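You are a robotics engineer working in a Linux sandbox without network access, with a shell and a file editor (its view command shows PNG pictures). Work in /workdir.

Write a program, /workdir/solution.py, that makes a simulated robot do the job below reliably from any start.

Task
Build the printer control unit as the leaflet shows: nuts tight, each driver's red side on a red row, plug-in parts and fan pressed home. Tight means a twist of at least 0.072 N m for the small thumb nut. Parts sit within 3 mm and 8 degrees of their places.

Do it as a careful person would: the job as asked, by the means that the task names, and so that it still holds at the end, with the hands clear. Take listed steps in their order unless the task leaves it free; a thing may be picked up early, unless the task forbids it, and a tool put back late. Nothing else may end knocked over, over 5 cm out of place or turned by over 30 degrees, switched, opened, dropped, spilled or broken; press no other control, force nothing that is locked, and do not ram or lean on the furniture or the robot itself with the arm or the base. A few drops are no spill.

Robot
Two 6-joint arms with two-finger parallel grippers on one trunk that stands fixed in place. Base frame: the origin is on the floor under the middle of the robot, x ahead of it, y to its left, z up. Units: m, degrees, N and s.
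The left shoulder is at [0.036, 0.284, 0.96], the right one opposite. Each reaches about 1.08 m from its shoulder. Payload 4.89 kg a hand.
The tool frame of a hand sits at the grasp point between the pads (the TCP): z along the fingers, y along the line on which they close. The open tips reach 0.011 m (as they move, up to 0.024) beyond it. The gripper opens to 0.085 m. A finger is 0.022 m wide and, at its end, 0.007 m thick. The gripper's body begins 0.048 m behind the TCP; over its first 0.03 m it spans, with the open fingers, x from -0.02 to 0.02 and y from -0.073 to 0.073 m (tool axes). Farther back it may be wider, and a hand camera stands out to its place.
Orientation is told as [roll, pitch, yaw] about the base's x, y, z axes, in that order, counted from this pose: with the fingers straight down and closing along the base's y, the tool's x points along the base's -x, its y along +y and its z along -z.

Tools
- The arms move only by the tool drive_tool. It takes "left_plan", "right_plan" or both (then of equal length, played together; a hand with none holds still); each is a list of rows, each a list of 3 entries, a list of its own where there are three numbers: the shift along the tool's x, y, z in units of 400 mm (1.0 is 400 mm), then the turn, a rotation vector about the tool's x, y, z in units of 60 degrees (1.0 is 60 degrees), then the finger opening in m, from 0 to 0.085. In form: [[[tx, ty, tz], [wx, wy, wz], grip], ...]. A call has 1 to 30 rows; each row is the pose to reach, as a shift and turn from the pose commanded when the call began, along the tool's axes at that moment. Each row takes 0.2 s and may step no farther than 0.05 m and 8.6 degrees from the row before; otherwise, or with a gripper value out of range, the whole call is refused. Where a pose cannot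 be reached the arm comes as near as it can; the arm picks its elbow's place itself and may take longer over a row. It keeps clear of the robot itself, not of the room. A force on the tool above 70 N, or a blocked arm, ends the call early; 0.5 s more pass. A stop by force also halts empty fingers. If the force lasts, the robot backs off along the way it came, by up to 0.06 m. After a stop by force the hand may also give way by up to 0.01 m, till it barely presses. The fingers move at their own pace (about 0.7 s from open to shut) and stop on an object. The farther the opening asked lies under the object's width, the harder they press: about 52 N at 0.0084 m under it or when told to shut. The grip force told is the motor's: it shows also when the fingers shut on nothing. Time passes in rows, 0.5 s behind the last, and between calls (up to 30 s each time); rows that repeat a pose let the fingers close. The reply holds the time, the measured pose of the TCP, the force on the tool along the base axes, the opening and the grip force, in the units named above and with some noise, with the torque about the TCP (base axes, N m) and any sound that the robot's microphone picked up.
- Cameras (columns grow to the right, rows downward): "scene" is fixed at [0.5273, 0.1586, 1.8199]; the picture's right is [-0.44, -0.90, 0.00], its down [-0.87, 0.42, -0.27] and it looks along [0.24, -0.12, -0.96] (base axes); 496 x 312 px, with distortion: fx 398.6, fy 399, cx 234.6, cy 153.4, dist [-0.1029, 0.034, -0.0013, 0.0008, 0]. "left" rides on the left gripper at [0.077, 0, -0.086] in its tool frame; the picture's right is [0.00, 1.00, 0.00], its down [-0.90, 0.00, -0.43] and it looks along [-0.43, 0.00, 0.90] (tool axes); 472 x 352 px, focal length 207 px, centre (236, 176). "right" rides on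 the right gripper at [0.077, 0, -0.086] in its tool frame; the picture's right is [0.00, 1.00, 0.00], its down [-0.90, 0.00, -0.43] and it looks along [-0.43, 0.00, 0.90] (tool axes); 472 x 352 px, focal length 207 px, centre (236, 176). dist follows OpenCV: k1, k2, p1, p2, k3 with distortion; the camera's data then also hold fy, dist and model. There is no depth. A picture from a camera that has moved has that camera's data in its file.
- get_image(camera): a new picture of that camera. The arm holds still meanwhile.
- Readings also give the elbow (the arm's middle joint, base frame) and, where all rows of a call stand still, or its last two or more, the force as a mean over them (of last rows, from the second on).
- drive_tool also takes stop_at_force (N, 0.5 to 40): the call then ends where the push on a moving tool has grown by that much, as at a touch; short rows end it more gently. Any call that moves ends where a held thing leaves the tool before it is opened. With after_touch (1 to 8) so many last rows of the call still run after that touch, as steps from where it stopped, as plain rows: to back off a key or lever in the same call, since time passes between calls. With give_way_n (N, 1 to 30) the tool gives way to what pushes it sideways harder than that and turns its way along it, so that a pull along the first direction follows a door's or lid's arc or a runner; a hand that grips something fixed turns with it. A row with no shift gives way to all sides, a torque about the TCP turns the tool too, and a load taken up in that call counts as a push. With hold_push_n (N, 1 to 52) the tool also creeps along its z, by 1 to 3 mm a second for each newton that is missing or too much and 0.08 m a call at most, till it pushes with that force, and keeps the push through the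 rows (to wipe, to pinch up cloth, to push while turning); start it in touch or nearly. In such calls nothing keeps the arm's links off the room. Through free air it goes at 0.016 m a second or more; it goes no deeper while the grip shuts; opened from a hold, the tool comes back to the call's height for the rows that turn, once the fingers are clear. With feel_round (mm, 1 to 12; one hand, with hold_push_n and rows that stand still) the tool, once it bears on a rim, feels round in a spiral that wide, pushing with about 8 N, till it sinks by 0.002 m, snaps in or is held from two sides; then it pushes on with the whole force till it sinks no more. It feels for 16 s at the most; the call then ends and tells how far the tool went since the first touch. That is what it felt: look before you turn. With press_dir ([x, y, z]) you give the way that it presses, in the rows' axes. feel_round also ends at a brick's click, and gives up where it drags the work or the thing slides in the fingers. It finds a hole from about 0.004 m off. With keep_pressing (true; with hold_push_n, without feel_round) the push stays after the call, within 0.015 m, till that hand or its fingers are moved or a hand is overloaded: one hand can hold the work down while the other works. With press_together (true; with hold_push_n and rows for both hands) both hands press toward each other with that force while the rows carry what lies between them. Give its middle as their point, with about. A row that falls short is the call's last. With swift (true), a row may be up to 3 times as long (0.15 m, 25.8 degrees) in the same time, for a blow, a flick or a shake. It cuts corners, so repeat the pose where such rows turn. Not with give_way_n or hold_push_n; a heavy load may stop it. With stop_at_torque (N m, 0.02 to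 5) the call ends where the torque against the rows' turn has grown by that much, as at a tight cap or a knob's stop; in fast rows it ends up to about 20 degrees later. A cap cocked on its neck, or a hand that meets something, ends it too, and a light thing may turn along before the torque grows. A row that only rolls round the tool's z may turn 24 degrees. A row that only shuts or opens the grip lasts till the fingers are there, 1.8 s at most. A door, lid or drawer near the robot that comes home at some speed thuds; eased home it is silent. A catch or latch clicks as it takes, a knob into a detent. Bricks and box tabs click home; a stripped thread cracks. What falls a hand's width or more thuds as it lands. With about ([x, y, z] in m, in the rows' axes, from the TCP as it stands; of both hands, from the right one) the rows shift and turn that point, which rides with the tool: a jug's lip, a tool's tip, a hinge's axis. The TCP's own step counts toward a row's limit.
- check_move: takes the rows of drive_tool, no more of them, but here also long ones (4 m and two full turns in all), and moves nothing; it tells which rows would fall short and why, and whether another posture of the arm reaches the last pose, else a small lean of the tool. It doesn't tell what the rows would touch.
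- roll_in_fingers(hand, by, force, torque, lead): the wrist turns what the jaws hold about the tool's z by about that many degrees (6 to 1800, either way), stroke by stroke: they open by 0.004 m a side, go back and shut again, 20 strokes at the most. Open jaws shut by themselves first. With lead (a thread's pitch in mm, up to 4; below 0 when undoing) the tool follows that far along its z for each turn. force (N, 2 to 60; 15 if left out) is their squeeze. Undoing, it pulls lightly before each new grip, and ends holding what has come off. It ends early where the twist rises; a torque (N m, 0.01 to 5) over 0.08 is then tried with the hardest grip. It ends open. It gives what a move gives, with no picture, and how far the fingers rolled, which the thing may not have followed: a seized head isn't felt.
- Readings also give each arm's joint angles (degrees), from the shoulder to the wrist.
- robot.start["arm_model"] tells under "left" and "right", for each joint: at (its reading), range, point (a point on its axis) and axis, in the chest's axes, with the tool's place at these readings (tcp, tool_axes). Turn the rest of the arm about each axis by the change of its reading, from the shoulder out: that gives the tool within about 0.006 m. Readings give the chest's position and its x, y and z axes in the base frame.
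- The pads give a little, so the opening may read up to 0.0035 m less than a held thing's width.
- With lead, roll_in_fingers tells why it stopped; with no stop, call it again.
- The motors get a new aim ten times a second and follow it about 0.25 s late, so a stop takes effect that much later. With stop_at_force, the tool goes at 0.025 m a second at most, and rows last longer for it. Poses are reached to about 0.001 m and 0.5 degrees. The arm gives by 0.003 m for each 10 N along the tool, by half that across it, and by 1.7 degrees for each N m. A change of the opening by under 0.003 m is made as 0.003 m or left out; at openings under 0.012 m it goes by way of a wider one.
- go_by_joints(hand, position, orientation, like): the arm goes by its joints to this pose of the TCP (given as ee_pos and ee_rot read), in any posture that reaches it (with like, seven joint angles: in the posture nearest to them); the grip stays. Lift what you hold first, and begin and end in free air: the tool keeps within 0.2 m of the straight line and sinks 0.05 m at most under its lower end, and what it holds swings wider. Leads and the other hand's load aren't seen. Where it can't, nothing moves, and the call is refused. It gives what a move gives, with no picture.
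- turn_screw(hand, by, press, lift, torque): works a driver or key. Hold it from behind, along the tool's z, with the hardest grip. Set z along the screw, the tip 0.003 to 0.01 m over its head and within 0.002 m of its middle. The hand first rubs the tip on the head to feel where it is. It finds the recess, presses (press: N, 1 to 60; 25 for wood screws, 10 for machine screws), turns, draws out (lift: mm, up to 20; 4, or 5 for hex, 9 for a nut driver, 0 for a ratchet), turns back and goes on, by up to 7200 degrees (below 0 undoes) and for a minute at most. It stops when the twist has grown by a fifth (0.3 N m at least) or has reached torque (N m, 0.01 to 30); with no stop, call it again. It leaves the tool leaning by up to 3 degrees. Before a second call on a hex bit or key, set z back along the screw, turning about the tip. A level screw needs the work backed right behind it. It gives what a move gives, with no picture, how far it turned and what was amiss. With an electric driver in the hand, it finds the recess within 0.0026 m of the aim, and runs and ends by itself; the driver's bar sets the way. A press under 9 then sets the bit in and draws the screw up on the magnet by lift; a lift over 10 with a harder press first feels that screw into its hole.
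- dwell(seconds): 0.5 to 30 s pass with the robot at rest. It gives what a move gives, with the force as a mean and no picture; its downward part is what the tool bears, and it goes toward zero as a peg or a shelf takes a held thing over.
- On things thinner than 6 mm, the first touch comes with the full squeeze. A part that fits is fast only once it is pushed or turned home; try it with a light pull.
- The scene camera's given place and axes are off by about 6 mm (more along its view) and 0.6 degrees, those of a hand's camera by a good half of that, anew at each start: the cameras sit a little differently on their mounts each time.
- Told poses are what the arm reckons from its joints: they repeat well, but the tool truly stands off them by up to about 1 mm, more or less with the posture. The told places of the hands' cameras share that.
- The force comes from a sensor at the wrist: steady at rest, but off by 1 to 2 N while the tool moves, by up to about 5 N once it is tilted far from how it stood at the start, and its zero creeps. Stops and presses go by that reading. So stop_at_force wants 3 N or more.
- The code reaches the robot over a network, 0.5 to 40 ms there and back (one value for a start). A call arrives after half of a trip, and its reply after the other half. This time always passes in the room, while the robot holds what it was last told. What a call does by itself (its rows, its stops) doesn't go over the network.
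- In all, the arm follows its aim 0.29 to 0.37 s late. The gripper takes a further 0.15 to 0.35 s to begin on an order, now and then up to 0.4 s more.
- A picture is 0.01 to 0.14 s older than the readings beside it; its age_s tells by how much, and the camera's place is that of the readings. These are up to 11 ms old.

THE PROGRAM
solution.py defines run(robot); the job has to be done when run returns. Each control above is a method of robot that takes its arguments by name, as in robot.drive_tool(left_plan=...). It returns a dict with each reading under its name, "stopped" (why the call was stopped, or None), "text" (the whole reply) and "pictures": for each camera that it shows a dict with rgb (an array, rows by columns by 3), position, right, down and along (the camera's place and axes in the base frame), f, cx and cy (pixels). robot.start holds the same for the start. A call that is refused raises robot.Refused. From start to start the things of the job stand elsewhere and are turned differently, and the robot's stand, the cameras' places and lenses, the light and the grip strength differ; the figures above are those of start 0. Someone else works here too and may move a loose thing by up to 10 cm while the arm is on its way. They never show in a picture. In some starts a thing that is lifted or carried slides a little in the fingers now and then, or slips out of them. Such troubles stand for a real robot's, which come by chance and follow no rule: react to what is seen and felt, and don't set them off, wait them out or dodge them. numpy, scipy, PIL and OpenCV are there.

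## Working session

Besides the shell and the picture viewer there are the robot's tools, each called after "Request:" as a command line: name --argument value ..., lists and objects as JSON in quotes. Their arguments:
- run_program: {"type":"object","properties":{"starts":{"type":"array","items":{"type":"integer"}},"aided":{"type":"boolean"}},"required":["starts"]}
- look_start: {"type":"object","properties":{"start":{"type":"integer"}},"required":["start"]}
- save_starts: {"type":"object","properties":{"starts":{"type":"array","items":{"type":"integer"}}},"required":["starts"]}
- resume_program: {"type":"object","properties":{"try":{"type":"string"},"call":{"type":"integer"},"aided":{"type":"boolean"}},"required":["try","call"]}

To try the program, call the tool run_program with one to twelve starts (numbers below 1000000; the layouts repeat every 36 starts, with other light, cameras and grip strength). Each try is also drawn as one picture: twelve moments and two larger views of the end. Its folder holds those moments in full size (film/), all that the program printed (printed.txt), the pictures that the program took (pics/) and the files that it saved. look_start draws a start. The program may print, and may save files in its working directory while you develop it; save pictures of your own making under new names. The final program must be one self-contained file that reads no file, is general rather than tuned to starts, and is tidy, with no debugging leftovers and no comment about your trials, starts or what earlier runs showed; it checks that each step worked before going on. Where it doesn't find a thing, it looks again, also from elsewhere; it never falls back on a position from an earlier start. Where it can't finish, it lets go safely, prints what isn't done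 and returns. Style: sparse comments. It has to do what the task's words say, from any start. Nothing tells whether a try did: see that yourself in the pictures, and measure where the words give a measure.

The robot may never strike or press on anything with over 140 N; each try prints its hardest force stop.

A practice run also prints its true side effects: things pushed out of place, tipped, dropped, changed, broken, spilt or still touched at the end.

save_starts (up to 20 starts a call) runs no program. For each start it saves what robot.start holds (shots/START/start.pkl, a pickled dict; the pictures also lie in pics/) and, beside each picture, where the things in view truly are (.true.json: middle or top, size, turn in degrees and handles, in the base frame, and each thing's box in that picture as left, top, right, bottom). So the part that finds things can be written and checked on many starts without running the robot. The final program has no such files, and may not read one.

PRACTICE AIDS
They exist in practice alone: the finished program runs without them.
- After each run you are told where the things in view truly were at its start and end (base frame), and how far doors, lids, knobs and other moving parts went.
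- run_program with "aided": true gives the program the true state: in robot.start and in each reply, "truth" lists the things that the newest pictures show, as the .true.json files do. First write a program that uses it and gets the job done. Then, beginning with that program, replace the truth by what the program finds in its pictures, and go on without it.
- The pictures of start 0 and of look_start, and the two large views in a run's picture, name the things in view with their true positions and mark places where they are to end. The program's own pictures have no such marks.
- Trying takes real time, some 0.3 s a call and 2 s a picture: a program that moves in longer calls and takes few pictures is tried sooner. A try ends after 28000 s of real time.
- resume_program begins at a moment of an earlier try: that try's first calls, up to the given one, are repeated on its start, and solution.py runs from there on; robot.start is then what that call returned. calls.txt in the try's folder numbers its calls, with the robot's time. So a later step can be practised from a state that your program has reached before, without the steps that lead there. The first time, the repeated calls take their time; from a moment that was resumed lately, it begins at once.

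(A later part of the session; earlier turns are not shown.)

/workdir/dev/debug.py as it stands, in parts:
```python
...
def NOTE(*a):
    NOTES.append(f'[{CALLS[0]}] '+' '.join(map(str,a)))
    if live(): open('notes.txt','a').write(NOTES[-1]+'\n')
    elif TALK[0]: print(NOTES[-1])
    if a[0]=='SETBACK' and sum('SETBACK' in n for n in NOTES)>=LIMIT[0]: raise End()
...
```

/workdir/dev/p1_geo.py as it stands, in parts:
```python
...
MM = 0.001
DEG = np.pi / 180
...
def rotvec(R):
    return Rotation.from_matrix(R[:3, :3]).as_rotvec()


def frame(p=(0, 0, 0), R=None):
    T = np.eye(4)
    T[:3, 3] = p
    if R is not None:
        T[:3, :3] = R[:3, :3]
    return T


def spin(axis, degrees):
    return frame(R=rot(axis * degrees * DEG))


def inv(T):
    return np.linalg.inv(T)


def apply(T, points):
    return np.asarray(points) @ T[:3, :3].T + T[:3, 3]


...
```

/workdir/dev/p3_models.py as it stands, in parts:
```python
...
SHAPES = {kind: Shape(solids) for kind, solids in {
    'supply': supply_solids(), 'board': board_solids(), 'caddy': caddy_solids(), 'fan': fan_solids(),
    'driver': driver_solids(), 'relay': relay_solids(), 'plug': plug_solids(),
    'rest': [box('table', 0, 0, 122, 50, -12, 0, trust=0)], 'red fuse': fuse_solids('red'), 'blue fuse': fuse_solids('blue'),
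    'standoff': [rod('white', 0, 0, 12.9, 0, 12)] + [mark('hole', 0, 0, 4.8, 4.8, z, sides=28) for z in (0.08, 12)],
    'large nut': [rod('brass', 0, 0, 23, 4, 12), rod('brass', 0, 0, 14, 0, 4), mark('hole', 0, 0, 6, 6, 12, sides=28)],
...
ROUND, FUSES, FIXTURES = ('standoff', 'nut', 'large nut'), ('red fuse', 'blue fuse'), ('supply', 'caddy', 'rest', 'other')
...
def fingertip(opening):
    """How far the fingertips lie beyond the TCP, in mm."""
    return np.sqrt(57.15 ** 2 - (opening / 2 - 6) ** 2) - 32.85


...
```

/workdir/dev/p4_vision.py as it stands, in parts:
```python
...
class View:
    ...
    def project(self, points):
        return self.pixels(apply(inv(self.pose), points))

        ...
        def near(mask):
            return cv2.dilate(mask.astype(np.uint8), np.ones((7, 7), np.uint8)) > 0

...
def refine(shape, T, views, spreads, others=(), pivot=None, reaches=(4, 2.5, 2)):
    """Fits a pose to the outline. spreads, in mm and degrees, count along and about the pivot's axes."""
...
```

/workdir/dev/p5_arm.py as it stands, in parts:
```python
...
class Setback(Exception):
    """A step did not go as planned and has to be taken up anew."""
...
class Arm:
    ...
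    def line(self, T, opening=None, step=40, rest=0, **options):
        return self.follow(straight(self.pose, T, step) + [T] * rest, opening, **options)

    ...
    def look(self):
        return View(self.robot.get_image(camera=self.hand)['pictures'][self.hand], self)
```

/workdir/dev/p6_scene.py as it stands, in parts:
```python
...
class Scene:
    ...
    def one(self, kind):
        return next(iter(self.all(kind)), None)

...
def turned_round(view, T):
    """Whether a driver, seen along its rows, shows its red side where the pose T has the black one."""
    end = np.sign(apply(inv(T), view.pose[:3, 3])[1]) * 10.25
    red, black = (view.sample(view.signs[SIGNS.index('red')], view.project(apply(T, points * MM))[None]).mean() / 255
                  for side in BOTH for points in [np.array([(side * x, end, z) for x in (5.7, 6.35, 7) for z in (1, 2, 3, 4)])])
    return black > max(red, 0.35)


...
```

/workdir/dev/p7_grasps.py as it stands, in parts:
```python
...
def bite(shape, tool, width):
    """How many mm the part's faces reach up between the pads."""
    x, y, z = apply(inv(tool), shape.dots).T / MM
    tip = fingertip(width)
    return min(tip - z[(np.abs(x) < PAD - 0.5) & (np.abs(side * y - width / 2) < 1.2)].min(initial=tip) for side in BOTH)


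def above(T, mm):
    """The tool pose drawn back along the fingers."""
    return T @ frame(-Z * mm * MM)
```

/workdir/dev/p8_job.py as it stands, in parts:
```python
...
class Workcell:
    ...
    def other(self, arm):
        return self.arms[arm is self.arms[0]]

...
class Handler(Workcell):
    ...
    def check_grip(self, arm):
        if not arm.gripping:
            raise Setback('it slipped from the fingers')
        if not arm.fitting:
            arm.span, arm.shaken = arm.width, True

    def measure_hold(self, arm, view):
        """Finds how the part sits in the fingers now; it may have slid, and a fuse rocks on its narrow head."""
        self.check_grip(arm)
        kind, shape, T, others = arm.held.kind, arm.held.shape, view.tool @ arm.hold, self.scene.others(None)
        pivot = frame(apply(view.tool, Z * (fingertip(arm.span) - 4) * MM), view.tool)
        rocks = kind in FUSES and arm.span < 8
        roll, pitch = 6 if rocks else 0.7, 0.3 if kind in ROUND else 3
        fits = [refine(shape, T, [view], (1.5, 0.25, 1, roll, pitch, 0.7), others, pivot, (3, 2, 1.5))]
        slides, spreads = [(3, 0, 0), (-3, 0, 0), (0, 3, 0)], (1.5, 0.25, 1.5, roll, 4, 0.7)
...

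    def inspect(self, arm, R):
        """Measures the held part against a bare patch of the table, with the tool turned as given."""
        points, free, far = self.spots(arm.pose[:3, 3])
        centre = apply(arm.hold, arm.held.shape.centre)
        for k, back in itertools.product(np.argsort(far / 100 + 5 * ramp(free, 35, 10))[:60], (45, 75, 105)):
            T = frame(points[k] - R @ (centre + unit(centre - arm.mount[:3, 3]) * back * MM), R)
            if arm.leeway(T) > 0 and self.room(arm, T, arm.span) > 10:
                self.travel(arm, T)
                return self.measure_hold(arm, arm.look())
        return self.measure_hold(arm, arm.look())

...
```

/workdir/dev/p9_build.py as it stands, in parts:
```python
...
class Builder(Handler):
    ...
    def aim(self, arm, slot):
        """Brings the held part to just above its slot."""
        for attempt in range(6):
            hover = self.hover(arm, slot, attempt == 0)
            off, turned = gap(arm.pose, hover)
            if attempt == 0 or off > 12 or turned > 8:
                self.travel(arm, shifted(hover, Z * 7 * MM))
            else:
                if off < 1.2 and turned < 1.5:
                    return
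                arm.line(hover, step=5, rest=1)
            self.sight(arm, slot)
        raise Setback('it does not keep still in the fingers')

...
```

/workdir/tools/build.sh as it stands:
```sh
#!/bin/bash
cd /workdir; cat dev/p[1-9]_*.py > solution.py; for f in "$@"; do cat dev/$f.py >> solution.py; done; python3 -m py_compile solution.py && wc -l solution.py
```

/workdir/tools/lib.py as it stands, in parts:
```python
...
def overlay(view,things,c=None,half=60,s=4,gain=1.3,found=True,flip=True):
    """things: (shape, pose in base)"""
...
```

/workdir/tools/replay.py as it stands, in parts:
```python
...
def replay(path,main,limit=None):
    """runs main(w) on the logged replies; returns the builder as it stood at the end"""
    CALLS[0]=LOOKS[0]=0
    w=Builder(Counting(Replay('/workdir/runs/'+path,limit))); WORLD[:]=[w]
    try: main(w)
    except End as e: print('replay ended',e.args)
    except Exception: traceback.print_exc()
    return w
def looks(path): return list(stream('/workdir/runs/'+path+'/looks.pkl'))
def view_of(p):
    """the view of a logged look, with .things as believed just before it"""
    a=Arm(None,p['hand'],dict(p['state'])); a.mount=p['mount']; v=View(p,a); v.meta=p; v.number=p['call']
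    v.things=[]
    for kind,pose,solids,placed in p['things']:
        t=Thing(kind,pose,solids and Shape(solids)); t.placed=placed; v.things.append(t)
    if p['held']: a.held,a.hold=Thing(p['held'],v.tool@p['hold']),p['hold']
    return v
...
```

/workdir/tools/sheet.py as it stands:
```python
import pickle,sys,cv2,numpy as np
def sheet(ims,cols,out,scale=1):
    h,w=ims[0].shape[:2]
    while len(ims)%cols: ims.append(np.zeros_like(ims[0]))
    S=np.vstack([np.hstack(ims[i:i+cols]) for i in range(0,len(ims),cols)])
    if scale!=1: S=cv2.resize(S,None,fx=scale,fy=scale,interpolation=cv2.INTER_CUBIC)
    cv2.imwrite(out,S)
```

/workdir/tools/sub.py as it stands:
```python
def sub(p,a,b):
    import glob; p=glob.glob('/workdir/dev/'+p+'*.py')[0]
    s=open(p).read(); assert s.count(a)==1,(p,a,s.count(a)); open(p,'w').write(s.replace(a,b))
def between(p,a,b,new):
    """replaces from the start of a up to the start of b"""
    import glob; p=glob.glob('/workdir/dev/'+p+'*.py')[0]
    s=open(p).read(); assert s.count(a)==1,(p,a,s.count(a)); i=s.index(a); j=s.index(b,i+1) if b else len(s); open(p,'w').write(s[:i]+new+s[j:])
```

```bash
cd /workdir && sed -n 1,200p tools/replay.py | cut -c1-220; sed -n 1,285p dev/p4_vision.py
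```

```text
exec(open('/workdir/tools/lib.py').read())
exec(compile(open('/workdir/dev/debug.py').read(),'/workdir/dev/debug.py','exec'),globals())
def replay(path,main,limit=None):
    """runs main(w) on the logged replies; returns the builder as it stood at the end"""
    CALLS[0]=LOOKS[0]=0
    w=Builder(Counting(Replay('/workdir/runs/'+path,limit))); WORLD[:]=[w]
    try: main(w)
    except End as e: print('replay ended',e.args)
    except Exception: traceback.print_exc()
    return w
def looks(path): return list(stream('/workdir/runs/'+path+'/looks.pkl'))
def view_of(p):
    """the view of a logged look, with .things as believed just before it"""
    a=Arm(None,p['hand'],dict(p['state'])); a.mount=p['mount']; v=View(p,a); v.meta=p; v.number=p['call']
    v.things=[]
    for kind,pose,solids,placed in p['things']:
        t=Thing(kind,pose,solids and Shape(solids)); t.placed=placed; v.things.append(t)
    if p['held']: a.held,a.hold=Thing(p['held'],v.tool@p['hold']),p['hold']
    return v
def whole(v,s=1):
    a=overlay(v,[t.solid for t in v.things if t.shape.edges.size]+([v.arm.held.solid] if v.arm.held else []),c=(236,176),half=(236,176),s=s,gain=1.1,found=False)
    cv2.putText(a,f"{v.meta['call']} {v.arm.hand}",(5,20),0,0.6,(0,255,255),2); return a
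def label(a,t): cv2.putText(a,str(t),(5,20),0,0.6,(0,255,255),2); return a
def world(path,name):
    """a builder restored from a checkpoint, without a robot"""
    g={}; exec(open(f'/workdir/runs/{path}/cp_{name}.py').read(),g)
    w=Builder(Counting(Replay('/workdir/runs/'+path))); restore(w,g['STATE']); return w
# ---------------------------------------------------------------- seeing

OPPONENT = np.array([[0.3, 0.59, 0.11], [0.7, -0.7, 0], [0.4, 0.4, -0.8]], np.float32)
HUES = {  # middle and half width in degrees, least saturation
    'red': (357, 14, 0.13), 'blue': (220, 24, 0.19), 'green': (143, 32, 0.11), 'warm': (47, 15, 0.13), 'orange': (23, 10, 0.15)}
EXPLAINED = {  # the colours that may show a sign
    'red': ('red', 'orange'), 'blue': ('blue',), 'green': ('green',), 'orange': ('orange', 'red', 'brass'),
    'warm': ('yellow', 'brass', 'pins', 'gold', 'orange'), 'bright': ('white', 'steel', 'pale', 'case', 'gold')}


def edge_channels():
    """For each pair of inner and outer colour, the mix of channels that steps down across their edge."""
    value = LOOK_OF @ OPPONENT.T
    step = value[:, None] - value[None]
    coloured = np.linalg.norm(step[..., 1:], axis=-1) > 30
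    coloured[TINT['hole']] = coloured[:, TINT['hole']] = False
    channel = unit(step * np.where(coloured[..., None], (0.15, 1, 1), (1, 0, 0)))
    unsigned = ~coloured & (np.abs(step[..., 0]) < 50)
    channel[unsigned] = (1, 0, 0)
    return channel, unsigned


CHANNEL, UNSIGNED = edge_channels()


def ramp(value, low, high):
    return np.clip((value - low) / (high - low), 0, 1)


def neutral(rgb):
    """The picture with its commonest tint made grey."""
    some = rgb[::4, ::4].reshape(-1, 3)
    some = some[(some.min(1) > 45) & (some.max(1) < 245)]
    cast, ratio = np.zeros(3), np.log(some / some.mean(1, keepdims=True))
    for width in (0.25, 0.12, 0.06, 0.04):
        grey = np.linalg.norm(ratio - cast, axis=1) < width
        cast = np.median(ratio[grey], 0) if grey.sum() > 50 else cast
    return np.minimum(rgb * np.exp(cast.max() - cast).astype(np.float32), 255)


def streak(degrees, half=18):
    end = np.round(half * np.array([np.cos(degrees * DEG), np.sin(degrees * DEG)])).astype(int)
    return cv2.line(np.zeros((2 * half + 1,) * 2, np.uint8), (half - end).tolist(), (half + end).tolist(), 1)


class View:
    """A picture from a hand's camera."""

    def __init__(self, picture, arm):
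        rgb = neutral(picture['rgb'].astype(np.float32))
        self.rgb, self.image = rgb.round().astype(np.uint8), rgb @ OPPONENT.T
        self.f, self.centre = picture['f'], np.array([picture['cx'], picture['cy']]) - 0.5
        self.size = np.array(self.rgb.shape[1::-1])
        told = Rotation.from_matrix(np.stack([picture[k] for k in ('right', 'down', 'along')], 1)).as_matrix()
        self.arm, self.tool = arm, frame(arm.pose[:3, 3], told @ CAMERA[:3, :3].T)
        self.gripper = gripper(round(max(arm.width, 0), 1))

    @property
    def pose(self):
        return self.tool @ self.arm.mount

    def pixels(self, points):
        """Picture coordinates of points in the camera's frame."""
        return self.centre + self.f * points[..., :2] / np.maximum(points[..., 2:], 1e-3)

    def project(self, points):
        return self.pixels(apply(inv(self.pose), points))

    def rays(self, uv):
        return unit(np.concatenate([(uv - self.centre) / self.f, np.ones_like(uv[..., :1], float)], -1))

    def on_plane(self, uv, z):
        pose = self.pose
        ray = self.rays(np.asarray(uv, float)) @ pose[:3, :3].T
        return pose[:3, 3] + ray * (np.expand_dims(z, -1) - pose[2, 3]) / np.minimum(ray[..., 2:], -1e-3)

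    def within(self, uv, margin=2):
        return ((uv >= margin) & (uv <= self.size - 1 - margin)).all(-1)

    @staticmethod
    def sample(image, uv):
        uv = uv.astype(np.float32)
        return cv2.remap(image, uv[..., 0], uv[..., 1], cv2.INTER_LINEAR)

    def painted(self, things, step=3):
        """The colour that these shapes, posed in the base frame, give each pixel; -1 where there is none."""
        uv = np.mgrid[1:self.size[1]:step, 1:self.size[0]:step][::-1].transpose(1, 2, 0)
        depth, tint = first_hit([(shape, inv(self.pose) @ T) for shape, T in things], self.rays(uv.reshape(-1, 2)))
        tint = np.where(np.isfinite(depth), tint, -1).reshape(uv.shape[:2]).repeat(step, 0).repeat(step, 1)
        return np.pad(tint, (0, 2), 'edge')[:self.size[1], :self.size[0]]

    def discount(self, things):
        """Lets the colours that these shapes explain speak neither for nor against anything else."""
        def near(mask):
            return cv2.dilate(mask.astype(np.uint8), np.ones((7, 7), np.uint8)) > 0

        tint, hue = self.painted(things, 2), self.hsv[0]
        laminate = (tint == TINT['pcb']) & (self.signs[SIGNS.index('green')] > 127)
        for sign, colours in EXPLAINED.items():
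            explained, shown = near(np.isin(tint, [TINT[colour] for colour in colours])), self.signs[SIGNS.index(sign)]
            if sign == 'green' and laminate.any():
                explained |= near(tint == TINT['pcb']) & (hue > np.percentile(hue[laminate], 70) - 15)
            shown[explained] = np.minimum(shown[explained], 110)
        vars(self).pop('evidence', None)
        self.blobs.cache_clear()

    def hsv(self):
        return cv2.split(cv2.cvtColor(cv2.GaussianBlur(self.rgb.astype(np.float32), (0, 0), 0.6), cv2.COLOR_RGB2HSV))

    def free(self):
        """Mask of the pixels that the hand leaves free."""
        return (self.painted([(self.gripper, self.tool)]) < 0).astype(np.float32)

    def signs(self):
        """For each of SIGNS, how much each pixel shows it, from 0 to 255."""
        hue, saturation, value = self.hsv
        strength = saturation * value / (value / 4 + 90)
        vivid, maps = ramp(strength, 0.2, 0.4), []
        for middle, half, least in HUES.values():
            tinted = strength * ramp(np.abs((hue - middle + 180) % 360 - 180), half + 4, half - 3)
            nearby = cv2.dilate(tinted, np.ones((5, 5), np.uint8))
            maps.append(ramp(tinted, least, least + 0.2) * ramp(tinted / (nearby + 1e-3), 0.35, 0.7))
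        light = self.image[..., 0]
        filled = np.where(self.free > 0, light, np.median(light[self.free > 0]))
        ground = cv2.medianBlur(np.clip(filled, 0, 255).astype(np.uint8), 51).astype(np.float32)
        smooth = cv2.medianBlur(light.astype(np.uint8), 3)
        around = np.max([cv2.morphologyEx(smooth, cv2.MORPH_OPEN, streak(a)) for a in range(0, 180, 15)], 0).astype(np.float32)
        bright = ramp((light - around) / np.clip(np.minimum(0.7 * around + 15, 255 - around), 25, None), 0.12, 0.45) * (1 - vivid)
        dark = ramp(1 - light / (ground + 1), 0.15, 0.5)
        odd = ramp(np.abs(light - ground) / (ground + 20), 0.03, 0.25) * (1 - vivid)
        return (np.array(maps + [bright, dark, odd]) * self.free * 255).astype(np.uint8)

    def evidence(self):
        """The signs, one above the other. Glare counts a little for any colour, and orange for its neighbours."""
        share = np.eye(len(SIGNS), dtype=np.float32)
        share[:5, SIGNS.index('bright')] = 0.35
        share[[SIGNS.index('red'), SIGNS.index('warm')], SIGNS.index('orange')] = 0.45
        return np.minimum(np.tensordot(share, self.signs, 1), 255).astype(np.uint8).reshape(-1, self.size[0])

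    @functools.lru_cache(maxsize=72)
    def blobs(self, sign):
        """Patches that show a sign: the pixels of each."""
        mask = (self.signs[SIGNS.index(sign)] > 127).astype(np.uint8)
        mask = cv2.morphologyEx(mask, cv2.MORPH_CLOSE, np.ones((3, 3), np.uint8))
        count, labels, stats, _ = cv2.connectedComponentsWithStats(mask)
        return [np.argwhere(labels == k)[:, ::-1] for k in range(1, count) if stats[k, 4] >= 12]

    def shows(self, point, radius=0.0):
        """Whether a ball lies in the free part of the picture."""
        seen = apply(inv(self.pose), point) + radius * np.array([(0, 0, 0), X, -X, Y, -Y])
        uv = self.pixels(seen)
        return bool(self.within(uv).all() and self.sample(self.free, uv[None]).min() > 0.5)


def first_hit(things, rays):
    """Depth and colour that rays from the camera meet; things are (shape, pose in the camera)."""
    depth, tint = np.full(len(rays), np.inf), np.zeros(len(rays), int)
    for shape, T in things:
        centre = apply(T, shape.centre)
        some = np.flatnonzero(centre @ centre - (rays @ centre) ** 2 < shape.radius ** 2)
        if len(some):
            d, solid = shape.cast(inv(T)[:3, 3], rays[some] @ T[:3, :3])
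            nearer = d < depth[some]
            depth[some[nearer]], tint[some[nearer]] = d[nearer], shape.tint[solid[nearer]]
    return depth, tint


def skin_counts(shape, poses, view):
    """What each patch of the shape's skin counts in this view, for each pose."""
    _, normals, tint, counts = shape.skin
    sight = np.einsum('nij,ni->nj', poses[:, :3, :3], view.pose[:3, 3] - poses[:, :3, 3]) - shape.centre
    counts, bright = counts[(sight @ DIRECTIONS.T).argmax(1)], tint == TINT['white']
    counts[:, bright] *= ramp(poses[:, 2, :3] @ normals[bright].T, 0.1, 0.5)
    return counts


def agreement(shape, poses, views):
    """For each pose, the area in mm2 whose colour agrees less the area where it doesn't, and their sum."""
    points, _, tint, _ = shape.skin
    score, area = np.zeros((2, len(poses)))
    for view in views:
        T = (inv(view.pose) @ poses).astype(np.float32)
        seen = T[:, :3, :3] @ points.T + T[:, :3, 3:]
        scale = np.float32(view.f) / np.maximum(seen[:, 2], np.float32(1e-3))
        u, v = (seen[:, k] * scale + np.float32(view.centre[k]) for k in (0, 1))
        counts = skin_counts(shape, poses, view) * cv2.remap(view.free, u, v, cv2.INTER_NEAREST)
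        rows = np.clip(v, 0, view.size[1] - 1) + SIGN_OF[tint] * view.size[1]
        shown = cv2.remap(view.evidence, u, rows.astype(np.float32), cv2.INTER_LINEAR) / np.float32(255)
        score, area = score + 2 * (counts * (shown - BAR_OF[tint])).sum(1), area + counts.sum(1)
    return score, area


def climb(shape, T, views, spreads, rounds=5, count=48, along=np.eye(4)):
    """Random search round a pose for the best agreement; spreads are in mm and degrees, along the given axes."""
    spreads, random = np.array(spreads) * np.repeat((MM, DEG), 3), np.random.default_rng(1)
    for scale in 0.65 ** np.arange(rounds):
        steps = random.normal(size=(count, 6)) * spreads * scale @ np.kron(np.eye(2), along[:3, :3].T)
        steps[0] = 0
        poses = np.tile(T, (count, 1, 1))
        poses[:, :3, :3] = Rotation.from_rotvec(steps[:, 3:]).as_matrix() @ T[:3, :3]
        poses[:, :3, 3] = apply(T, shape.centre) + steps[:, :3] - poses[:, :3, :3] @ shape.centre
        score, area = agreement(shape, poses, views)
        T = poses[score.argmax()]
    return T, score.max(), score.max() / max(area[score.argmax()], 1)


def find_edges(view, shape, T, others, reach):
    """Looks for the shape's outline within reach pixels of where the pose T (in the camera) puts it."""
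    points, out, solid, weight = shape.outline(inv(T)[:3, 3], (1.6 if shape.radius < 0.04 else 3) / view.f)
    seen = apply(T, points)
    uv = view.pixels(seen)
    normal = unit(view.pixels(apply(T, points + out * 1e-4)) - uv)
    keep = view.within(uv, reach + 2) & (seen[:, 2] > 0.02)
    points, solid, weight, seen, uv, normal = (a[keep] for a in (points, solid, weight, seen, uv, normal))
    things, distance, inner = [(shape, T)] + others, np.linalg.norm(seen, axis=1), shape.tint[solid]
    depth_in, tint_in = first_hit(things, view.rays(uv - normal * 0.7))
    depth_out, outer = first_hit(things, view.rays(uv + normal * 1.0))
    keep = (tint_in == inner) & (outer != inner) & (depth_out > distance - 3 * MM) & (depth_in > distance - 6 * MM)
    if shape is not view.gripper:
        for side in BOTH:
            keep &= np.isinf(first_hit([(view.gripper, inv(view.arm.mount))], view.rays(uv + normal * side))[0])
    points, weight, uv, normal, inner, outer = (a[keep] for a in (points, weight, uv, normal, inner, outer))
    if not len(points):
        return points, uv, normal, weight, weight
    offsets = np.arange(-reach - 2, reach + 2.1, 0.5)
    profile = view.sample(view.image, uv[:, None] + normal[:, None] * offsets[:, None])
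    profile = (profile * CHANNEL[inner, outer][:, None]).sum(-1).astype(np.float32)
    slope = cv2.filter2D(profile, -1, np.array([[0.1, 0.25, 0.2, 0, -0.2, -0.25, -0.1]], np.float32))
    slope = np.where(UNSIGNED[inner, outer][:, None], np.abs(slope), slope)
    left, mid, right = slope[:, 2:-4], slope[:, 3:-3], slope[:, 4:-2]
    score = np.where((mid >= left) & (mid > right), mid, 0) * np.exp(-(offsets[3:-3] / reach) ** 2)
    best, row = score.argmax(1), np.arange(len(points))
    left, mid, right = left[row, best], mid[row, best], right[row, best]
    offset = offsets[3:-3][best] + 0.25 * (right - left) / np.maximum(2 * mid - left - right, 1e-6)
    strength = np.where(score[row, best] > 0, mid, 0)
    offset = np.where(strength > 0, offset, 0)
    return points, uv + normal * offset[:, None], normal, weight, strength ** 2 / (strength ** 2 + 6 ** 2)


class Fit:
    """Least squares on outlines.

    Each term is (view, shape, pose in that camera as a function of x, other things in the base frame).
    x has a zero-mean prior with the given spreads. quality is the share of the outline that was found.
    """

    def __init__(self, terms, spreads, reaches):
        def errors(x):
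            return np.concatenate([((view.pixels(apply(pose(x), f[0])) - f[1]) * f[2]).sum(1)
                                   for (view, _, pose, _), f in zip(terms, found)])

        x = np.zeros(len(spreads))
        for reach in reaches:
            found = [find_edges(view, shape, pose(x), [(s, inv(view.pose) @ T) for s, T in others], reach)
                     for view, shape, pose, others in terms]
            weight, clear = (np.concatenate([f[k] for f in found]) for k in (3, 4))
            error, step = errors(x), np.zeros(len(x))
            J = np.stack([(errors(x + change * 1e-3) - error) / 1e-3 for change in np.diag(spreads)], 1)
            for scale in reach * np.array([1, 0.6, 0.4, 0.3, 0.25]):
                w = weight * clear / (1 + ((error + J @ step) / scale) ** 2) ** 2
                step = -np.linalg.solve(J.T @ (J * w[:, None]) + np.eye(len(x)), J.T @ (w * error) + x / spreads)
            x = x + step * spreads
        self.x, self.support = x, (weight * clear * np.exp(-errors(x) ** 2 / 0.8)).sum()
        self.length = max(weight.sum(), 10)
        self.quality = self.support / self.length


def refine(shape, T, views, spreads, others=(), pivot=None, reaches=(4, 2.5, 2)):
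    """Fits a pose to the outline. spreads, in mm and degrees, count along and about the pivot's axes."""
    pivot = frame(apply(T, shape.centre)) if pivot is None else pivot
    rest = inv(pivot) @ T

    def moved(start):
        return lambda x: start @ frame(x[:3], rot(x[3:])) @ rest

    fit = Fit([(view, shape, moved(inv(view.pose) @ pivot), others) for view in views],
              np.array(spreads) * np.repeat((MM, DEG), 3), reaches)
    fit.pose = moved(pivot)(fit.x)
    return fit
```

```bash
cd /workdir && grep -n "^def " tools/lib.py; sed -n '/^def overlay/,/^def [a-z]/p' tools/lib.py | head -30; cat > /tmp/t.py <<'E'
exec(open('/workdir/tools/replay.py').read())
L=looks('026_start48'); ims=[]
for k in (50,53,56,59,73,64):
    v=view_of(L[k]); P=v.tool@v.arm.hold; c=v.project(apply(P,SHAPES['driver'].centre))
    raw=cv2.resize(L[k]['rgb'][int(c[1])-32:int(c[1])+32,int(c[0])-36:int(c[0])+36],None,fx=6,fy=6,interpolation=cv2.INTER_CUBIC)[...,::-1]
    ims.append((raw,overlay(v,[(SHAPES['driver'],P)],c=tuple(map(int,c)),half=(36,32),s=6,gain=1.0,found=False)))
    print(k,np.round(v.arm.hold[:3,3]/MM,1),np.round(v.arm.hold[:3,:3],2).tolist())
a=np.vstack([np.hstack([np.hstack([ims[i][0],ims[i][1]]) for i in (j,j+1)]) for j in (0,2,4)])
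cv2.imwrite('/workdir/v/a.png',cv2.resize(a,None,fx=0.85,fy=0.85,interpolation=cv2.INTER_AREA))
E
python3 /tmp/t.py
```

```text
6:def load(path):
15:def overlay(view,things,c=None,half=60,s=4,gain=1.3,found=True,flip=True):
31:def signmap(v):
35:def raw(v): return np.ascontiguousarray(np.clip(v.rgb,0,255).astype(np.uint8)[::-1,::-1,::-1])
38:def truth_of(v):
41:def grid(ims,cols):
44:def offline(path):
48:def truth_in(views):
54:def tilt(T): return np.degrees(np.arccos(np.clip(T[2,2],-1,1)))
55:def desc(t): return f"{t.kind}@{t.centre.round(3)} tilt {tilt(t.pose):.0f}"+(f" m{t.merit:.0f} s{t.share:.2f} q{t.quality:.2f} n{len(t.views)}" if hasattr(t,'merit') else '')
56:def last(): return sorted(glob.glob('/workdir/runs/*'))[-1]
57:def inhand(v,half=45,s=4,hold=None,**k):
def overlay(view,things,c=None,half=60,s=4,gain=1.3,found=True,flip=True):
    """things: (shape, pose in base)"""
    things=[(sh,inv(view.pose)@T) for sh,T in things]
    if c is None: c=view.pixels(apply(things[0][1],things[0][0].centre))
    hx,hy=(half,half) if np.isscalar(half) else half
    o=np.round(c).astype(int)-(hx,hy); o=np.clip(o,-300,450)
    a=cv2.copyMakeBorder(np.clip(view.rgb,0,255),500,500,500,500,0)[o[1]+500:o[1]+500+2*hy,o[0]+500:o[0]+500+2*hx,::-1]
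    a=(255*(a/255.)**(1/gain)).astype(np.uint8)
    a=np.ascontiguousarray(cv2.resize(a,None,fx=s,fy=s,interpolation=cv2.INTER_CUBIC))
    for i,(sh,T) in enumerate(things):
        P,uv,n,w,cl=find_edges(view,sh,T,things[:i]+things[i+1:],2)
        if not len(P): continue
        for q,r,k in zip(view.pixels(apply(T,P)),uv,cl):
            cv2.circle(a,tuple(np.round(((q-o+0.5)*s-0.5)*16).astype(int)),14,(255,0,255),-1,cv2.LINE_AA,4)
            if found and k>0.3: cv2.circle(a,tuple(np.round(((r-o+0.5)*s-0.5)*16).astype(int)),10,(255,255,0),-1,cv2.LINE_AA,4)
    return np.ascontiguousarray(a[::-1,::-1]) if flip else a
def signmap(v):
50 [-5.5  0.  17.4] [[0.0, -0.0, -1.0], [-0.0, -1.0, 0.0], [-1.0, 0.0, 0.0]]
53 [-5.5 -0.  17.6] [[0.0, 0.0, -1.0], [-0.0, -1.0, -0.0], [-1.0, 0.0, -0.0]]
56 [-4.8  0.8 16.2] [[-0.0, 0.0, -1.0], [-0.0, -1.0, -0.0], [-1.0, -0.0, 0.0]]
59 [-5.5 -0.2 17.7] [[0.0, -0.0, -1.0], [-0.0, -1.0, 0.0], [-1.0, 0.0, -0.0]]
73 [-5.7  0.2 18.1] [[0.0, -0.0, -1.0], [0.01, -1.0, 0.0], [-1.0, -0.01, -0.0]]
64 [-5.3 -0.6 17.2] [[-0.0, -0.0, -1.0], [-0.0, -1.0, 0.0], [-1.0, 0.0, 0.0]]
```

View /workdir/v/a.png

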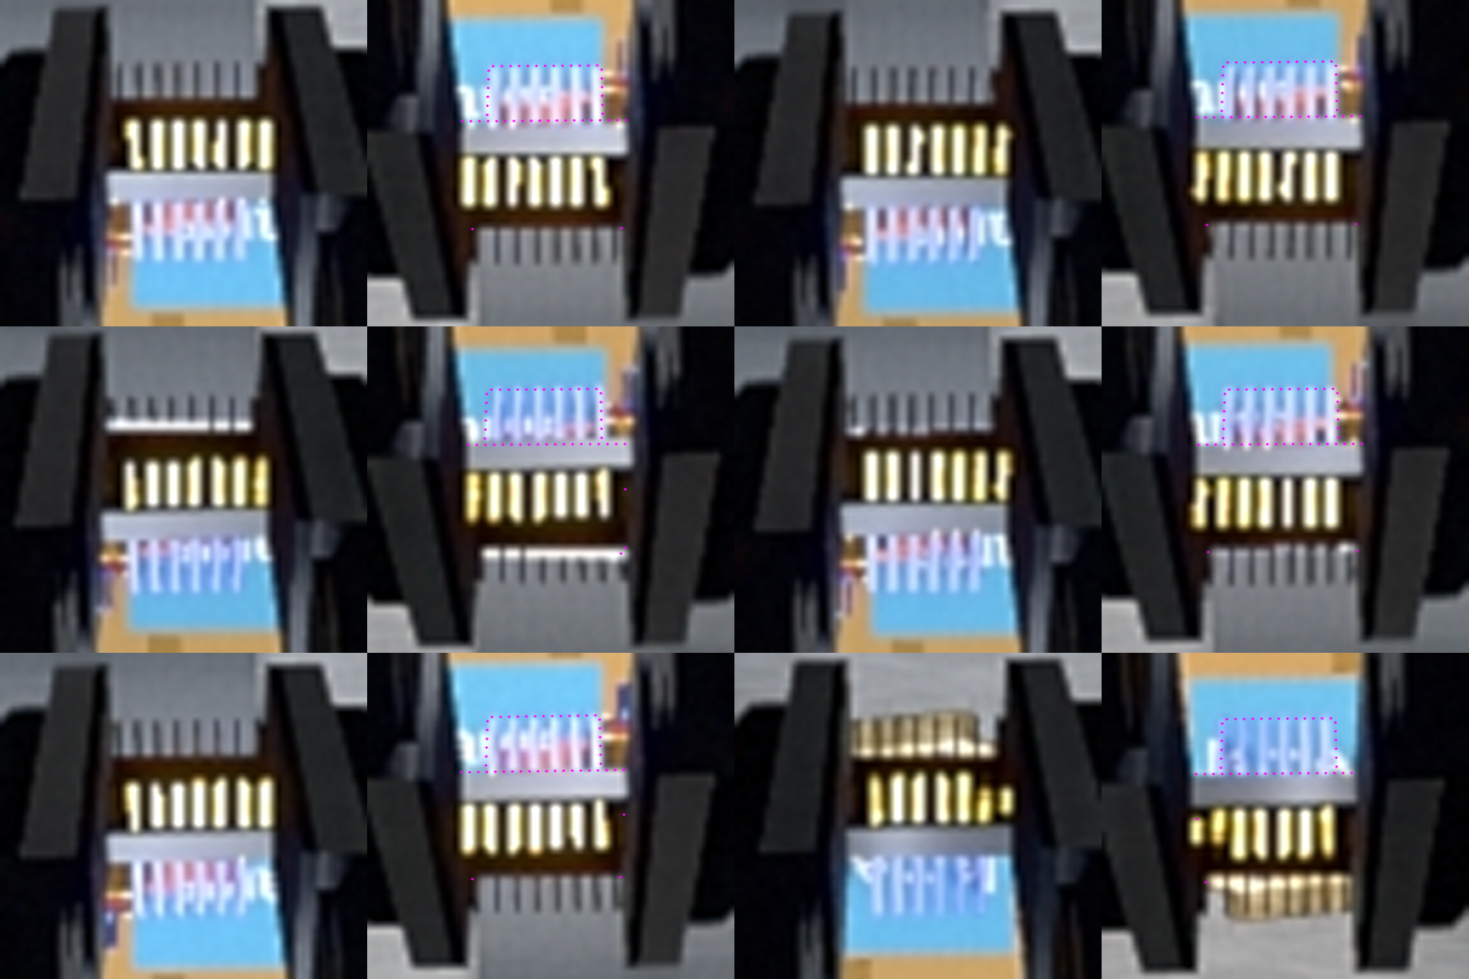

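```bash
cd /workdir && python3 - <<'E'
exec(open('tools/sub.py').read())
between('p8','    def measure_hold(self, arm, view):','    def inspect(','''    def fit_hold(self, arm, view):
        """Fits the held part to a picture: where it was thought to be, and where it may have slid to. Gives both fits."""
        kind, shape, T, others = arm.held.kind, arm.held.shape, view.tool @ arm.hold, self.scene.others(None)
        pivot = frame(apply(view.tool, Z * (fingertip(arm.span) - 4) * MM), view.tool)
        rocks = kind in FUSES and arm.span < 8
        roll, pitch = 6 if rocks else 0.7, 0.3 if kind in ROUND else 3
        fits = [refine(shape, T, [view], (1.5, 0.25, 1, roll, pitch, 0.7), others, pivot, (3, 2, 1.5))]
        slides, spreads = [(3, 0, 0), (-3, 0, 0), (0, 3, 0)], (1.5, 0.25, 1.5, roll, 4, 0.7)
        if arm.shaken or fits[0].quality < 0.2:
            slides = itertools.product((-4, 0, 4), (-3, 0, 3, 6, 9), (-8, 0, 8))
            spreads = (2, 2, 2, max(roll, 3), 4, 3) if arm.shaken else spreads
        elif kind not in FUSES:
            slides += [(0, 0, 8), (0, 0, -8)]
        starts = [frame(np.array([x, 0, z]) * MM) @ spin(Y, pitch) for x, z, pitch in slides]
        for start in starts + [spin(X, 8), spin(X, -8)] * rocks:
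            fit = refine(shape, pivot @ start @ inv(pivot) @ T, [view], spreads, others, pivot, (3, 2, 1.5))
            fits += [fit] * bool(bite(shape, inv(fit.pose) @ view.tool, arm.span) > 1 or arm.shaken)
        for fit in fits:
            fit.hold = inv(view.tool) @ fit.pose
            fit.pixels = view.project(apply(fit.pose, shape.corners))
        return fits[0], max(fits, key=lambda fit: fit.quality + 0.13 * (fit is fits[0]))

    def measure_hold(self, arm, view):
        """Finds how the part sits in the fingers now. A slide has to show against another background too."""
        def alike(one, other):
            return np.abs(one.pixels - other.pixels).mean() < 1.5

        self.check_grip(arm)
        kind, (near, fit) = arm.held.kind, self.fit_hold(arm, view)
        if not arm.shaken and not alike(near, fit):
            start = arm.pose
            arm.line(above(start, 25), step=12, rest=1)
            second = self.fit_hold(arm, arm.look())
            NOTE('  second look', [round(f.quality, 2) for f in (near, fit, *second)], 'confirmed' if alike(fit, second[1]) else 'not confirmed')
            fit = fit if alike(fit, second[1]) else max(near, second[0], key=lambda fit: fit.quality)
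            arm.line(start, step=12)
        NOTE('hold', kind, view.number, 'q', round(near.quality, 2), round(fit.quality, 2), 'moved', ((apply(fit.hold, arm.held.shape.centre) - apply(arm.hold, arm.held.shape.centre)) / MM).round(1), (rotvec(fit.hold @ inv(arm.hold)) / DEG).round(1), 'w %.1f' % arm.width)
        arm.seen = fit.quality > 0.4 and kind not in FUSES
        if fit.quality > 0.15:
            arm.hold = fit.hold
        if arm.shaken and fit.quality < 0.4:
            raise Setback('it has turned in the fingers')
        arm.shaken = False
        if kind == 'driver' and arm.hold[2, 2] < -0.9 and turned_round(view, view.tool @ arm.hold):
            NOTE('FLIP')
            arm.hold = arm.hold @ spin(Z, 180)

''')
sub('p9',"""                arm.line(hover, step=5, rest=1)
""","""                if arm.line(hover, step=5, rest=1, stop_at_force=6):
                    raise Setback('it touches something above its place')
""")
E
for r in "54 /^\[24[5-9]\]/,/^\[260\]/" "54 /^\[30[5-9]\]/,/^\[318\]/" "54 /^\[496\]/,/^\[600\]/" "48 /^\[69[0-9]\]/,/^\[735\]/" "37 /^\[53[0-9]\]/,/^\[555\]/"; do set -- $r; echo == $1; sed -n "$2p" runs/026_start$1/notes.txt | grep -v "'locate" | cut -c1-150 | head -24; done
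```

```text
== 54
[245] probe nut -0.2
[249]    | roll_in_fingers the twist at the wrist rose to the torque asked for 
[249] rolled 1.0 the twist at the wrist rose to the torque asked for [ 0.8 -0.3  0. ] z 813.2
[249] == checkpoint 8 call 249 t 1079.7
[249] === slot 9 driver
[255] descent driver pass lowest True touched True early -1.9 [ 2.7 -0.5 -0.1]
[257] grip width 20.3 of 20.5
[260] hold driver 43 q 0.4 0.55 6 moved [-0.42  0.02 -0.93] [  0.1 -14.8  -0.1] w 20.3
== 54
[305]    press 25 [-5.6 -1.7 26.1] 0 828.5
[306]    press 50 [-8.7 -3.3 49.4] 0 828.1
[307] pressed 0.0 [-0.8  1.1  5.6]
[308] == checkpoint 9 call 308 t 1187.7
[308] === slot 10 driver
[314] descent driver pass lowest False touched False early 0.2 [ 0.2  0.7 -0.5]
[315] grip width 20.3 of 20.5
[318] hold driver 50 q 0.31 0.47 6 moved [-0.9   0.02 -1.31] [  0.  -13.7  -0. ] w 20.3
== 54
[496] lifted False [ 1.09  1.19 -0.7 ] [ 0.   0.6 -1.2] 19.2
[498]    | drive_tool stopped in row 15 (right hand): the held thing left the tool 
[498] SETBACK red fuse Setback('the right arm did not arrive: stopped in row 15 (right hand): the held thing left the tool; the commanded pose is now 
[499] lost red fuse
[502] === slot 13 red fuse
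[507] descent red fuse pass lowest True touched True early 6.0 [0.8 0.9 0.1]
[508] grip width 32.0 of 18.3
[510] SETBACK red fuse Setback('the fingers did not get hold of it') take 
[510] === slot 13 red fuse
[545] SETBACK red fuse Setback('it could not be made out well enough') pick 
[545] === slot 13 red fuse
[552] descent red fuse pass lowest True touched True early 3.2 [0.4 0.9 0.2]
[553] grip width 31.7 of 18.3
[555] SETBACK red fuse Setback('the fingers did not get hold of it') take 
[555] === slot 13 red fuse
[562] descent red fuse pass lowest False touched True early 6.0 [0.5 0.9 0.4]
[563] grip width 32.3 of 18.3
[565] SETBACK red fuse Setback('the fingers did not get hold of it') take 
[593] === slot 13 red fuse
[599] descent red fuse set lowest False touched False early -0.6 [ 0.6  1.1 -0.3]
[600] grip width 5.1 of 5.2
== 48
[695] draw out blue fuse True [-0.3681  0.1737  0.4258] [ -0. -55.  -0.] [ 0.2008  0.0538 -0.9781]
[704] descent blue fuse move lowest False touched True early 3.6 [-0.3  0.4  0.9]
[705] grip width 34.1 of 19.5
[707] SETBACK blue fuse Setback('the fingers did not get hold of it') take 
[708] === slot 14 blue fuse
[713] descent blue fuse pass lowest False touched False early 0.1 [-0.4  0.2 -0.9]
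[714] grip width 0.0 of 18.3
[716] SETBACK blue fuse Setback('the fingers did not get hold of it') take 
[716] === slot 14 blue fuse
[721] descent blue fuse pass lowest False touched False early -0.1 [ 0.   0.5 -1.3]
[722] grip width 17.9 of 18.3
[725] hold blue fuse 103 q 0.3 0.3 4 moved [-0.18 -0.02 -0.07] [ 0.  -0.3 -0. ] w 17.9
[728] taker q 0.42 support 19 [ 0.  -0.5  0. ] [ 0.  0. -0.] short 0.0
[730] handover touched False [-0.6 -0.3  0.5] width 5.6 of 5.2 [-1.7 -1.  -1. ] [ 0.1  0.7 -1. ]
[735] hold blue fuse 105 q 0.6 0.6 6 moved [-0.33 -0.03 -0.09] [ 3.7 -0.1 -0. ] w 5.6
== 37
[530]    press 50 [-8.8 -3.8 49.5] 0 823.6
[532] pressed 0.0 [-0.4 -1.2  3.2]
[533] == checkpoint 13 call 533 t 1722.8
[533] === slot 14 blue fuse
[539] descent blue fuse move lowest True touched True early 3.2 [-1.4 -0.8  0.3]
[540] grip width 33.3 of 19.2
[542] SETBACK blue fuse Setback('the fingers did not get hold of it') take 
[543] === slot 14 blue fuse
[548] descent blue fuse move lowest True touched True early -1.3 [-1.3 -1.2  1.5]
[550] grip width 19.2 of 19.2
[562] descent blue fuse pass lowest True touched True early -1.1 [-1.4 -0.7  1.6]
[564] grip width 17.8 of 18.3
[567] hold blue fuse 77 q 0.61 0.61 3 moved [-0.44  0.02 -0.06] [ 0.   0.9 -0. ] w 17.8
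[570] taker q 0.37 support 21 [0.3 0.2 0.2] [0. 0. 0.] short 0.0
[572] handover touched False [0.  0.1 0.3] width 5.6 of 5.2 [-3.4 -0.2  0.9] [-0.4  0.   1.4]
[577] hold blue fuse 79 q 0.56 0.56 6 moved [0.73 0.01 0.16] [-0.7  0.3  0. ] w 5.3
[583] touch blue fuse -2.2 rise 7.9 [0.2 0.2]
[588] touch blue fuse 0.0 rise 5.8 [-0.3 -0.3]
[589]    | drive_tool stopped in row 3 (right hand): it sank and bears again, or is held from two sides ['the right tool went since the first touch: [
[589]   felt: rise -0.2
[594] probe blue fuse 0.1
[595]    press 25 [-6.  -4.  25.2] 0 823.6
[596]    press 50 [-8.4 -4.1 49.2] 0 823.6
[598] pressed 0.2 [ 0.1 -1.3  1.4]
```

```bash
cd /workdir && tools/build.sh debug g5 && cat > tools/sum.sh <<'E'
#!/bin/bash
cd /workdir/runs; for d in $1_*; do echo "== $d $(tail -1 $d/notes.txt | cut -c1-60)"; grep -E "SETBACK|rocked|lifted|draw out|held fast|FLIP|QUARTER|lost|passed its limit|second look|Error" $d/notes.txt | sed -e 's/; the commanded pose is now the measured one//' -e 's/Setback(//' | cut -c1-${2:-130}; done
E
chmod +x tools/sum.sh
```

```text
2442 solution.py
```

Request:
run_program --starts '[79,38,39,41]' --aided false

```text
start 79: the program ran to its end; ended at 2072 s after 758 calls; force stops 0; side effects: none; picture: runs/027_start79/film.png
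truly, at the start (base frame, m): power supply middle [0.888, 0.026, 0.758], turned -85.0 degrees; printer mainboard middle [0.851, -0.236, 0.747], turned -101.0 degrees; nylon standoff middle [0.74, 0.241, 0.736], turned 19.0 degrees; nylon standoff middle [0.675, 0.338, 0.736], turned 111.0 degrees; nylon standoff middle [0.675, 0.468, 0.736], turned -149.0 degrees; nylon standoff middle [0.754, 0.369, 0.736], turned 88.0 degrees; small thumb nut middle [0.754, -0.155, 0.736], turned 68.0 degrees; small thumb nut middle [0.673, -0.329, 0.736], turned -131.0 degrees; small thumb nut middle [0.671, -0.177, 0.736], turned -95.0 degrees; small thumb nut middle [0.817, -0.113, 0.736], turned 12.0 degrees; stepper driver middle [0.805, 0.444, 0.737], turned -19.0 degrees; stepper driver middle [0.934, 0.435, 0.737], turned -91.0 degrees; stepper driver middle [0.678, 0.149, 0.737], turned -60.0 degrees; stepper driver middle [0.777, 0.515, 0.737], turned 107.0 degrees; red fuse middle [0.711, 0.158, 0.732], turned 153.0 degrees; blue fuse middle [0.679, 0.39, 0.732], turned 160.0 degrees
truly, at the end (base frame, m): power supply middle [0.722, 0.011, 0.758], turned -85.0 degrees; printer mainboard middle [0.723, 0.011, 0.783], turned -85.0 degrees; small thumb nut middle [0.734, 0.092, 0.785], turned 75.0 degrees; small thumb nut middle [0.748, -0.066, 0.785], turned -114.0 degrees; small thumb nut middle [0.71, -0.069, 0.785], turned -95.0 degrees; small thumb nut middle [0.696, 0.088, 0.785], turned -49.0 degrees; stepper driver middle [0.734, 0.051, 0.793], turned -85.0 degrees; stepper driver middle [0.741, -0.026, 0.793], turned -85.0 degrees; stepper driver middle [0.736, 0.026, 0.793], turned -85.0 degrees; stepper driver middle [0.738, 0.0, 0.793], turned -85.0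 degrees; red fuse middle [0.703, 0.06, 0.791], turned 95.0 degrees; blue fuse middle [0.705, 0.037, 0.791], turned 95.0 degrees; green terminal plug middle [0.71, -0.041, 0.791], turned 95.0 degrees; green terminal plug middle [0.708, -0.017, 0.791], turned 95.0 degrees; orange fan bridge middle [0.722, 0.011, 0.796], turned -85.0 degrees; black crank handle middle [0.73, 0.6, 0.743], turned -90.0 degrees
The control unit is built.
1 setbacks; done 19

start 38: the program ran to its end; ended at 2411 s after 970 calls; force stops 1, the hardest at 169 N; side effects: none; picture: runs/027_start38/film.png
truly, at the start (base frame, m): power supply middle [0.867, 0.002, 0.758], turned -90.0 degrees; printer mainboard middle [0.807, -0.275, 0.747], turned -77.0 degrees; nylon standoff middle [0.947, 0.13, 0.736], turned 87.0 degrees; nylon standoff middle [0.689, 0.316, 0.736], turned 1.0 degrees; nylon standoff middle [0.762, 0.126, 0.736], turned 41.0 degrees; nylon standoff middle [0.672, 0.252, 0.736], turned -17.0 degrees; small thumb nut middle [0.817, -0.144, 0.736], turned 144.0 degrees; small thumb nut middle [0.667, -0.266, 0.736], turned -122.0 degrees; small thumb nut middle [0.731, 0.174, 0.736], turned -80.0 degrees; small thumb nut middle [0.673, -0.192, 0.736], turned 112.0 degrees; stepper driver middle [0.743, 0.385, 0.737], turned -102.0 degrees; stepper driver middle [0.712, 0.011, 0.737], turned -94.0 degrees; stepper driver middle [0.841, 0.391, 0.737], turned -158.0 degrees; stepper driver middle [0.72, 0.225, 0.737], turned -89.0 degrees; red fuse middle [0.923, 0.23, 0.732], turned 88.0 degrees; blue fuse middle [0.668, 0.195, 0.732], turned 95.0 degrees
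truly, at the end (base frame, m): power supply middle [0.745, -0.008, 0.758], turned -90.0 degrees; printer mainboard middle [0.745, -0.008, 0.783], turned -91.0 degrees; nylon standoff middle [0.763, -0.087, 0.772], turned 51.0 degrees; nylon standoff middle [0.725, -0.087, 0.772], turned -67.0 degrees; small thumb nut middle [0.764, 0.071, 0.785], turned 141.0 degrees; small thumb nut middle [0.763, -0.087, 0.785], turned -78.0 degrees; small thumb nut middle [0.726, 0.071, 0.785], turned -45.0 degrees; small thumb nut middle [0.725, -0.087, 0.785], turned 169.0 degrees; stepper driver middle [0.76, 0.031, 0.793], turned -90.0 degrees; stepper driver middle [0.76, 0.005, 0.793], turned -91.0 degrees; stepper driver middle [0.76, -0.021, 0.793], turned -91.0 degrees; stepper driver middle [0.759, -0.047, 0.793], turned -91.0 degrees; red fuse middle [0.731, 0.042, 0.791], turned 90.0 degrees; blue fuse middle [0.73, 0.019, 0.791], turned 89.0 degrees; yellow relay middle [0.728, -0.008, 0.795], turned 89.0 degrees; green terminal plug middle [0.727, -0.059, 0.792], turned -90.0 degrees
The control unit is built.
8 setbacks; done 19

start 39: the program ran to its end; ended at 2397 s after 942 calls; force stops 1, the hardest at 70 N; side effects: none; picture: runs/027_start39/film.png
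truly, at the start (base frame, m): power supply middle [0.883, -0.022, 0.758], turned -88.0 degrees; printer mainboard middle [0.878, -0.257, 0.747], turned -62.0 degrees; nylon standoff middle [0.768, 0.221, 0.736], turned 90.0 degrees; nylon standoff middle [0.785, -0.062, 0.736], turned 40.0 degrees; nylon standoff middle [0.939, 0.13, 0.736], turned -81.0 degrees; nylon standoff middle [0.893, 0.442, 0.736], turned 146.0 degrees; small thumb nut middle [0.731, -0.212, 0.736], turned 114.0 degrees; small thumb nut middle [0.691, -0.208, 0.736], turned -88.0 degrees; small thumb nut middle [0.746, -0.309, 0.736], turned 141.0 degrees; small thumb nut middle [0.77, -0.26, 0.736], turned 49.0 degrees; stepper driver middle [0.845, 0.408, 0.737], turned 152.0 degrees; stepper driver middle [0.929, 0.356, 0.737], turned -160.0 degrees; stepper driver middle [0.717, 0.244, 0.737], turned 174.0 degrees; stepper driver middle [0.795, 0.186, 0.737], turned -162.0 degrees; red fuse middle [0.717, 0.369, 0.732], turned 173.0 degrees; blue fuse middle [0.733, 0.171, 0.732], turned 167.0 degrees
truly, at the end (base frame, m): power supply middle [0.78, -0.021, 0.758], turned -89.0 degrees; printer mainboard middle [0.78, -0.022, 0.783], turned -89.0 degrees; nylon standoff middle [0.8, -0.1, 0.772], turned 47.0 degrees; nylon standoff middle [0.763, -0.1, 0.772], turned -95.0 degrees; small thumb nut middle [0.762, -0.101, 0.785], turned 147.0 degrees; small thumb nut middle [0.797, 0.058, 0.785], turned -85.0 degrees; small thumb nut middle [0.8, -0.1, 0.785], turned 171.0 degrees; small thumb nut middle [0.759, 0.057, 0.785], turned 8.0 degrees; stepper driver middle [0.794, 0.017, 0.793], turned -89.0 degrees; stepper driver middle [0.795, -0.061, 0.793], turned -89.0 degrees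; green terminal plug middle [0.764, -0.049, 0.791], turned 91.0 degrees; green terminal plug middle [0.764, -0.073, 0.791], turned 90.0 degrees; orange fan bridge middle [0.78, -0.021, 0.796], turned -89.0 degrees; black crank handle middle [0.73, 0.55, 0.743], turned -90.0 degrees; blue bobbin middle [0.81, 0.55, 0.746], turned -90.0 degrees; red hand wheel middle [0.81, 0.65, 0.743], turned -90.0 degrees
The control unit is built.
3 setbacks; done 19

start 41: the program ran to its end; ended at 2464 s after 900 calls; force stops 0; side effects: none; picture: runs/027_start41/film.png
truly, at the start (base frame, m): power supply middle [0.995, 0.059, 0.758], turned -90.0 degrees; printer mainboard middle [0.987, -0.226, 0.747], turned -93.0 degrees; nylon standoff middle [0.784, -0.105, 0.736], turned 68.0 degrees; nylon standoff middle [0.864, 0.239, 0.736], turned -126.0 degrees; small thumb nut middle [0.839, -0.06, 0.736], turned -127.0 degrees; small thumb nut middle [0.895, -0.275, 0.736], turned 29.0 degrees; small thumb nut middle [0.893, -0.314, 0.736], turned -145.0 degrees; small thumb nut middle [0.89, -0.084, 0.736], turned -127.0 degrees; stepper driver middle [0.962, 0.435, 0.737], turned -117.0 degrees; stepper driver middle [1.035, 0.313, 0.737], turned 157.0 degrees; stepper driver middle [0.815, 0.087, 0.737], turned -103.0 degrees; stepper driver middle [0.893, 0.066, 0.737], turned -111.0 degrees; red fuse middle [0.873, 0.134, 0.732], turned -126.0 degrees; blue fuse middle [0.831, 0.345, 0.732], turned 68.0 degrees; yellow relay middle [0.808, 0.403, 0.737], turned -105.0 degrees; green terminal plug middle [0.884, -0.014, 0.736], turned 71.0 degrees
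truly, at the end (base frame, m): power supply middle [0.807, 0.045, 0.758], turned -89.0 degrees; printer mainboard middle [0.808, 0.046, 0.783], turned -89.0 degrees; nylon standoff middle [0.827, -0.034, 0.772], turned 120.0 degrees; small thumb nut middle [0.787, 0.124, 0.785], turned -109.0 degrees; small thumb nut middle [0.828, -0.034, 0.785], turned 77.0 degrees; small thumb nut middle [0.79, -0.034, 0.785], turned -136.0 degrees; small thumb nut middle [0.825, 0.124, 0.785], turned -65.0 degrees; stepper driver middle [0.823, 0.033, 0.793], turned -89.0 degrees; stepper driver middle [0.823, 0.007, 0.793], turned -89.0 degrees; stepper driver middle [0.822, 0.059, 0.793], turned -89.0 degrees; stepper driver middle [0.822, 0.085, 0.793], turned -89.0 degrees; red fuse middle [0.792, 0.095, 0.791], turned 91.0 degrees; blue fuse middle [0.793, 0.072, 0.791], turned 91.0 degrees; yellow relay middle [0.791, 0.045, 0.795], turned 91.0 degrees; green terminal plug middle [0.792, 0.018, 0.791], turned 91.0 degrees; green terminal plug middle [0.792, -0.006, 0.791], turned 91.0 degrees
The control unit is built.
5 setbacks; done 19
```

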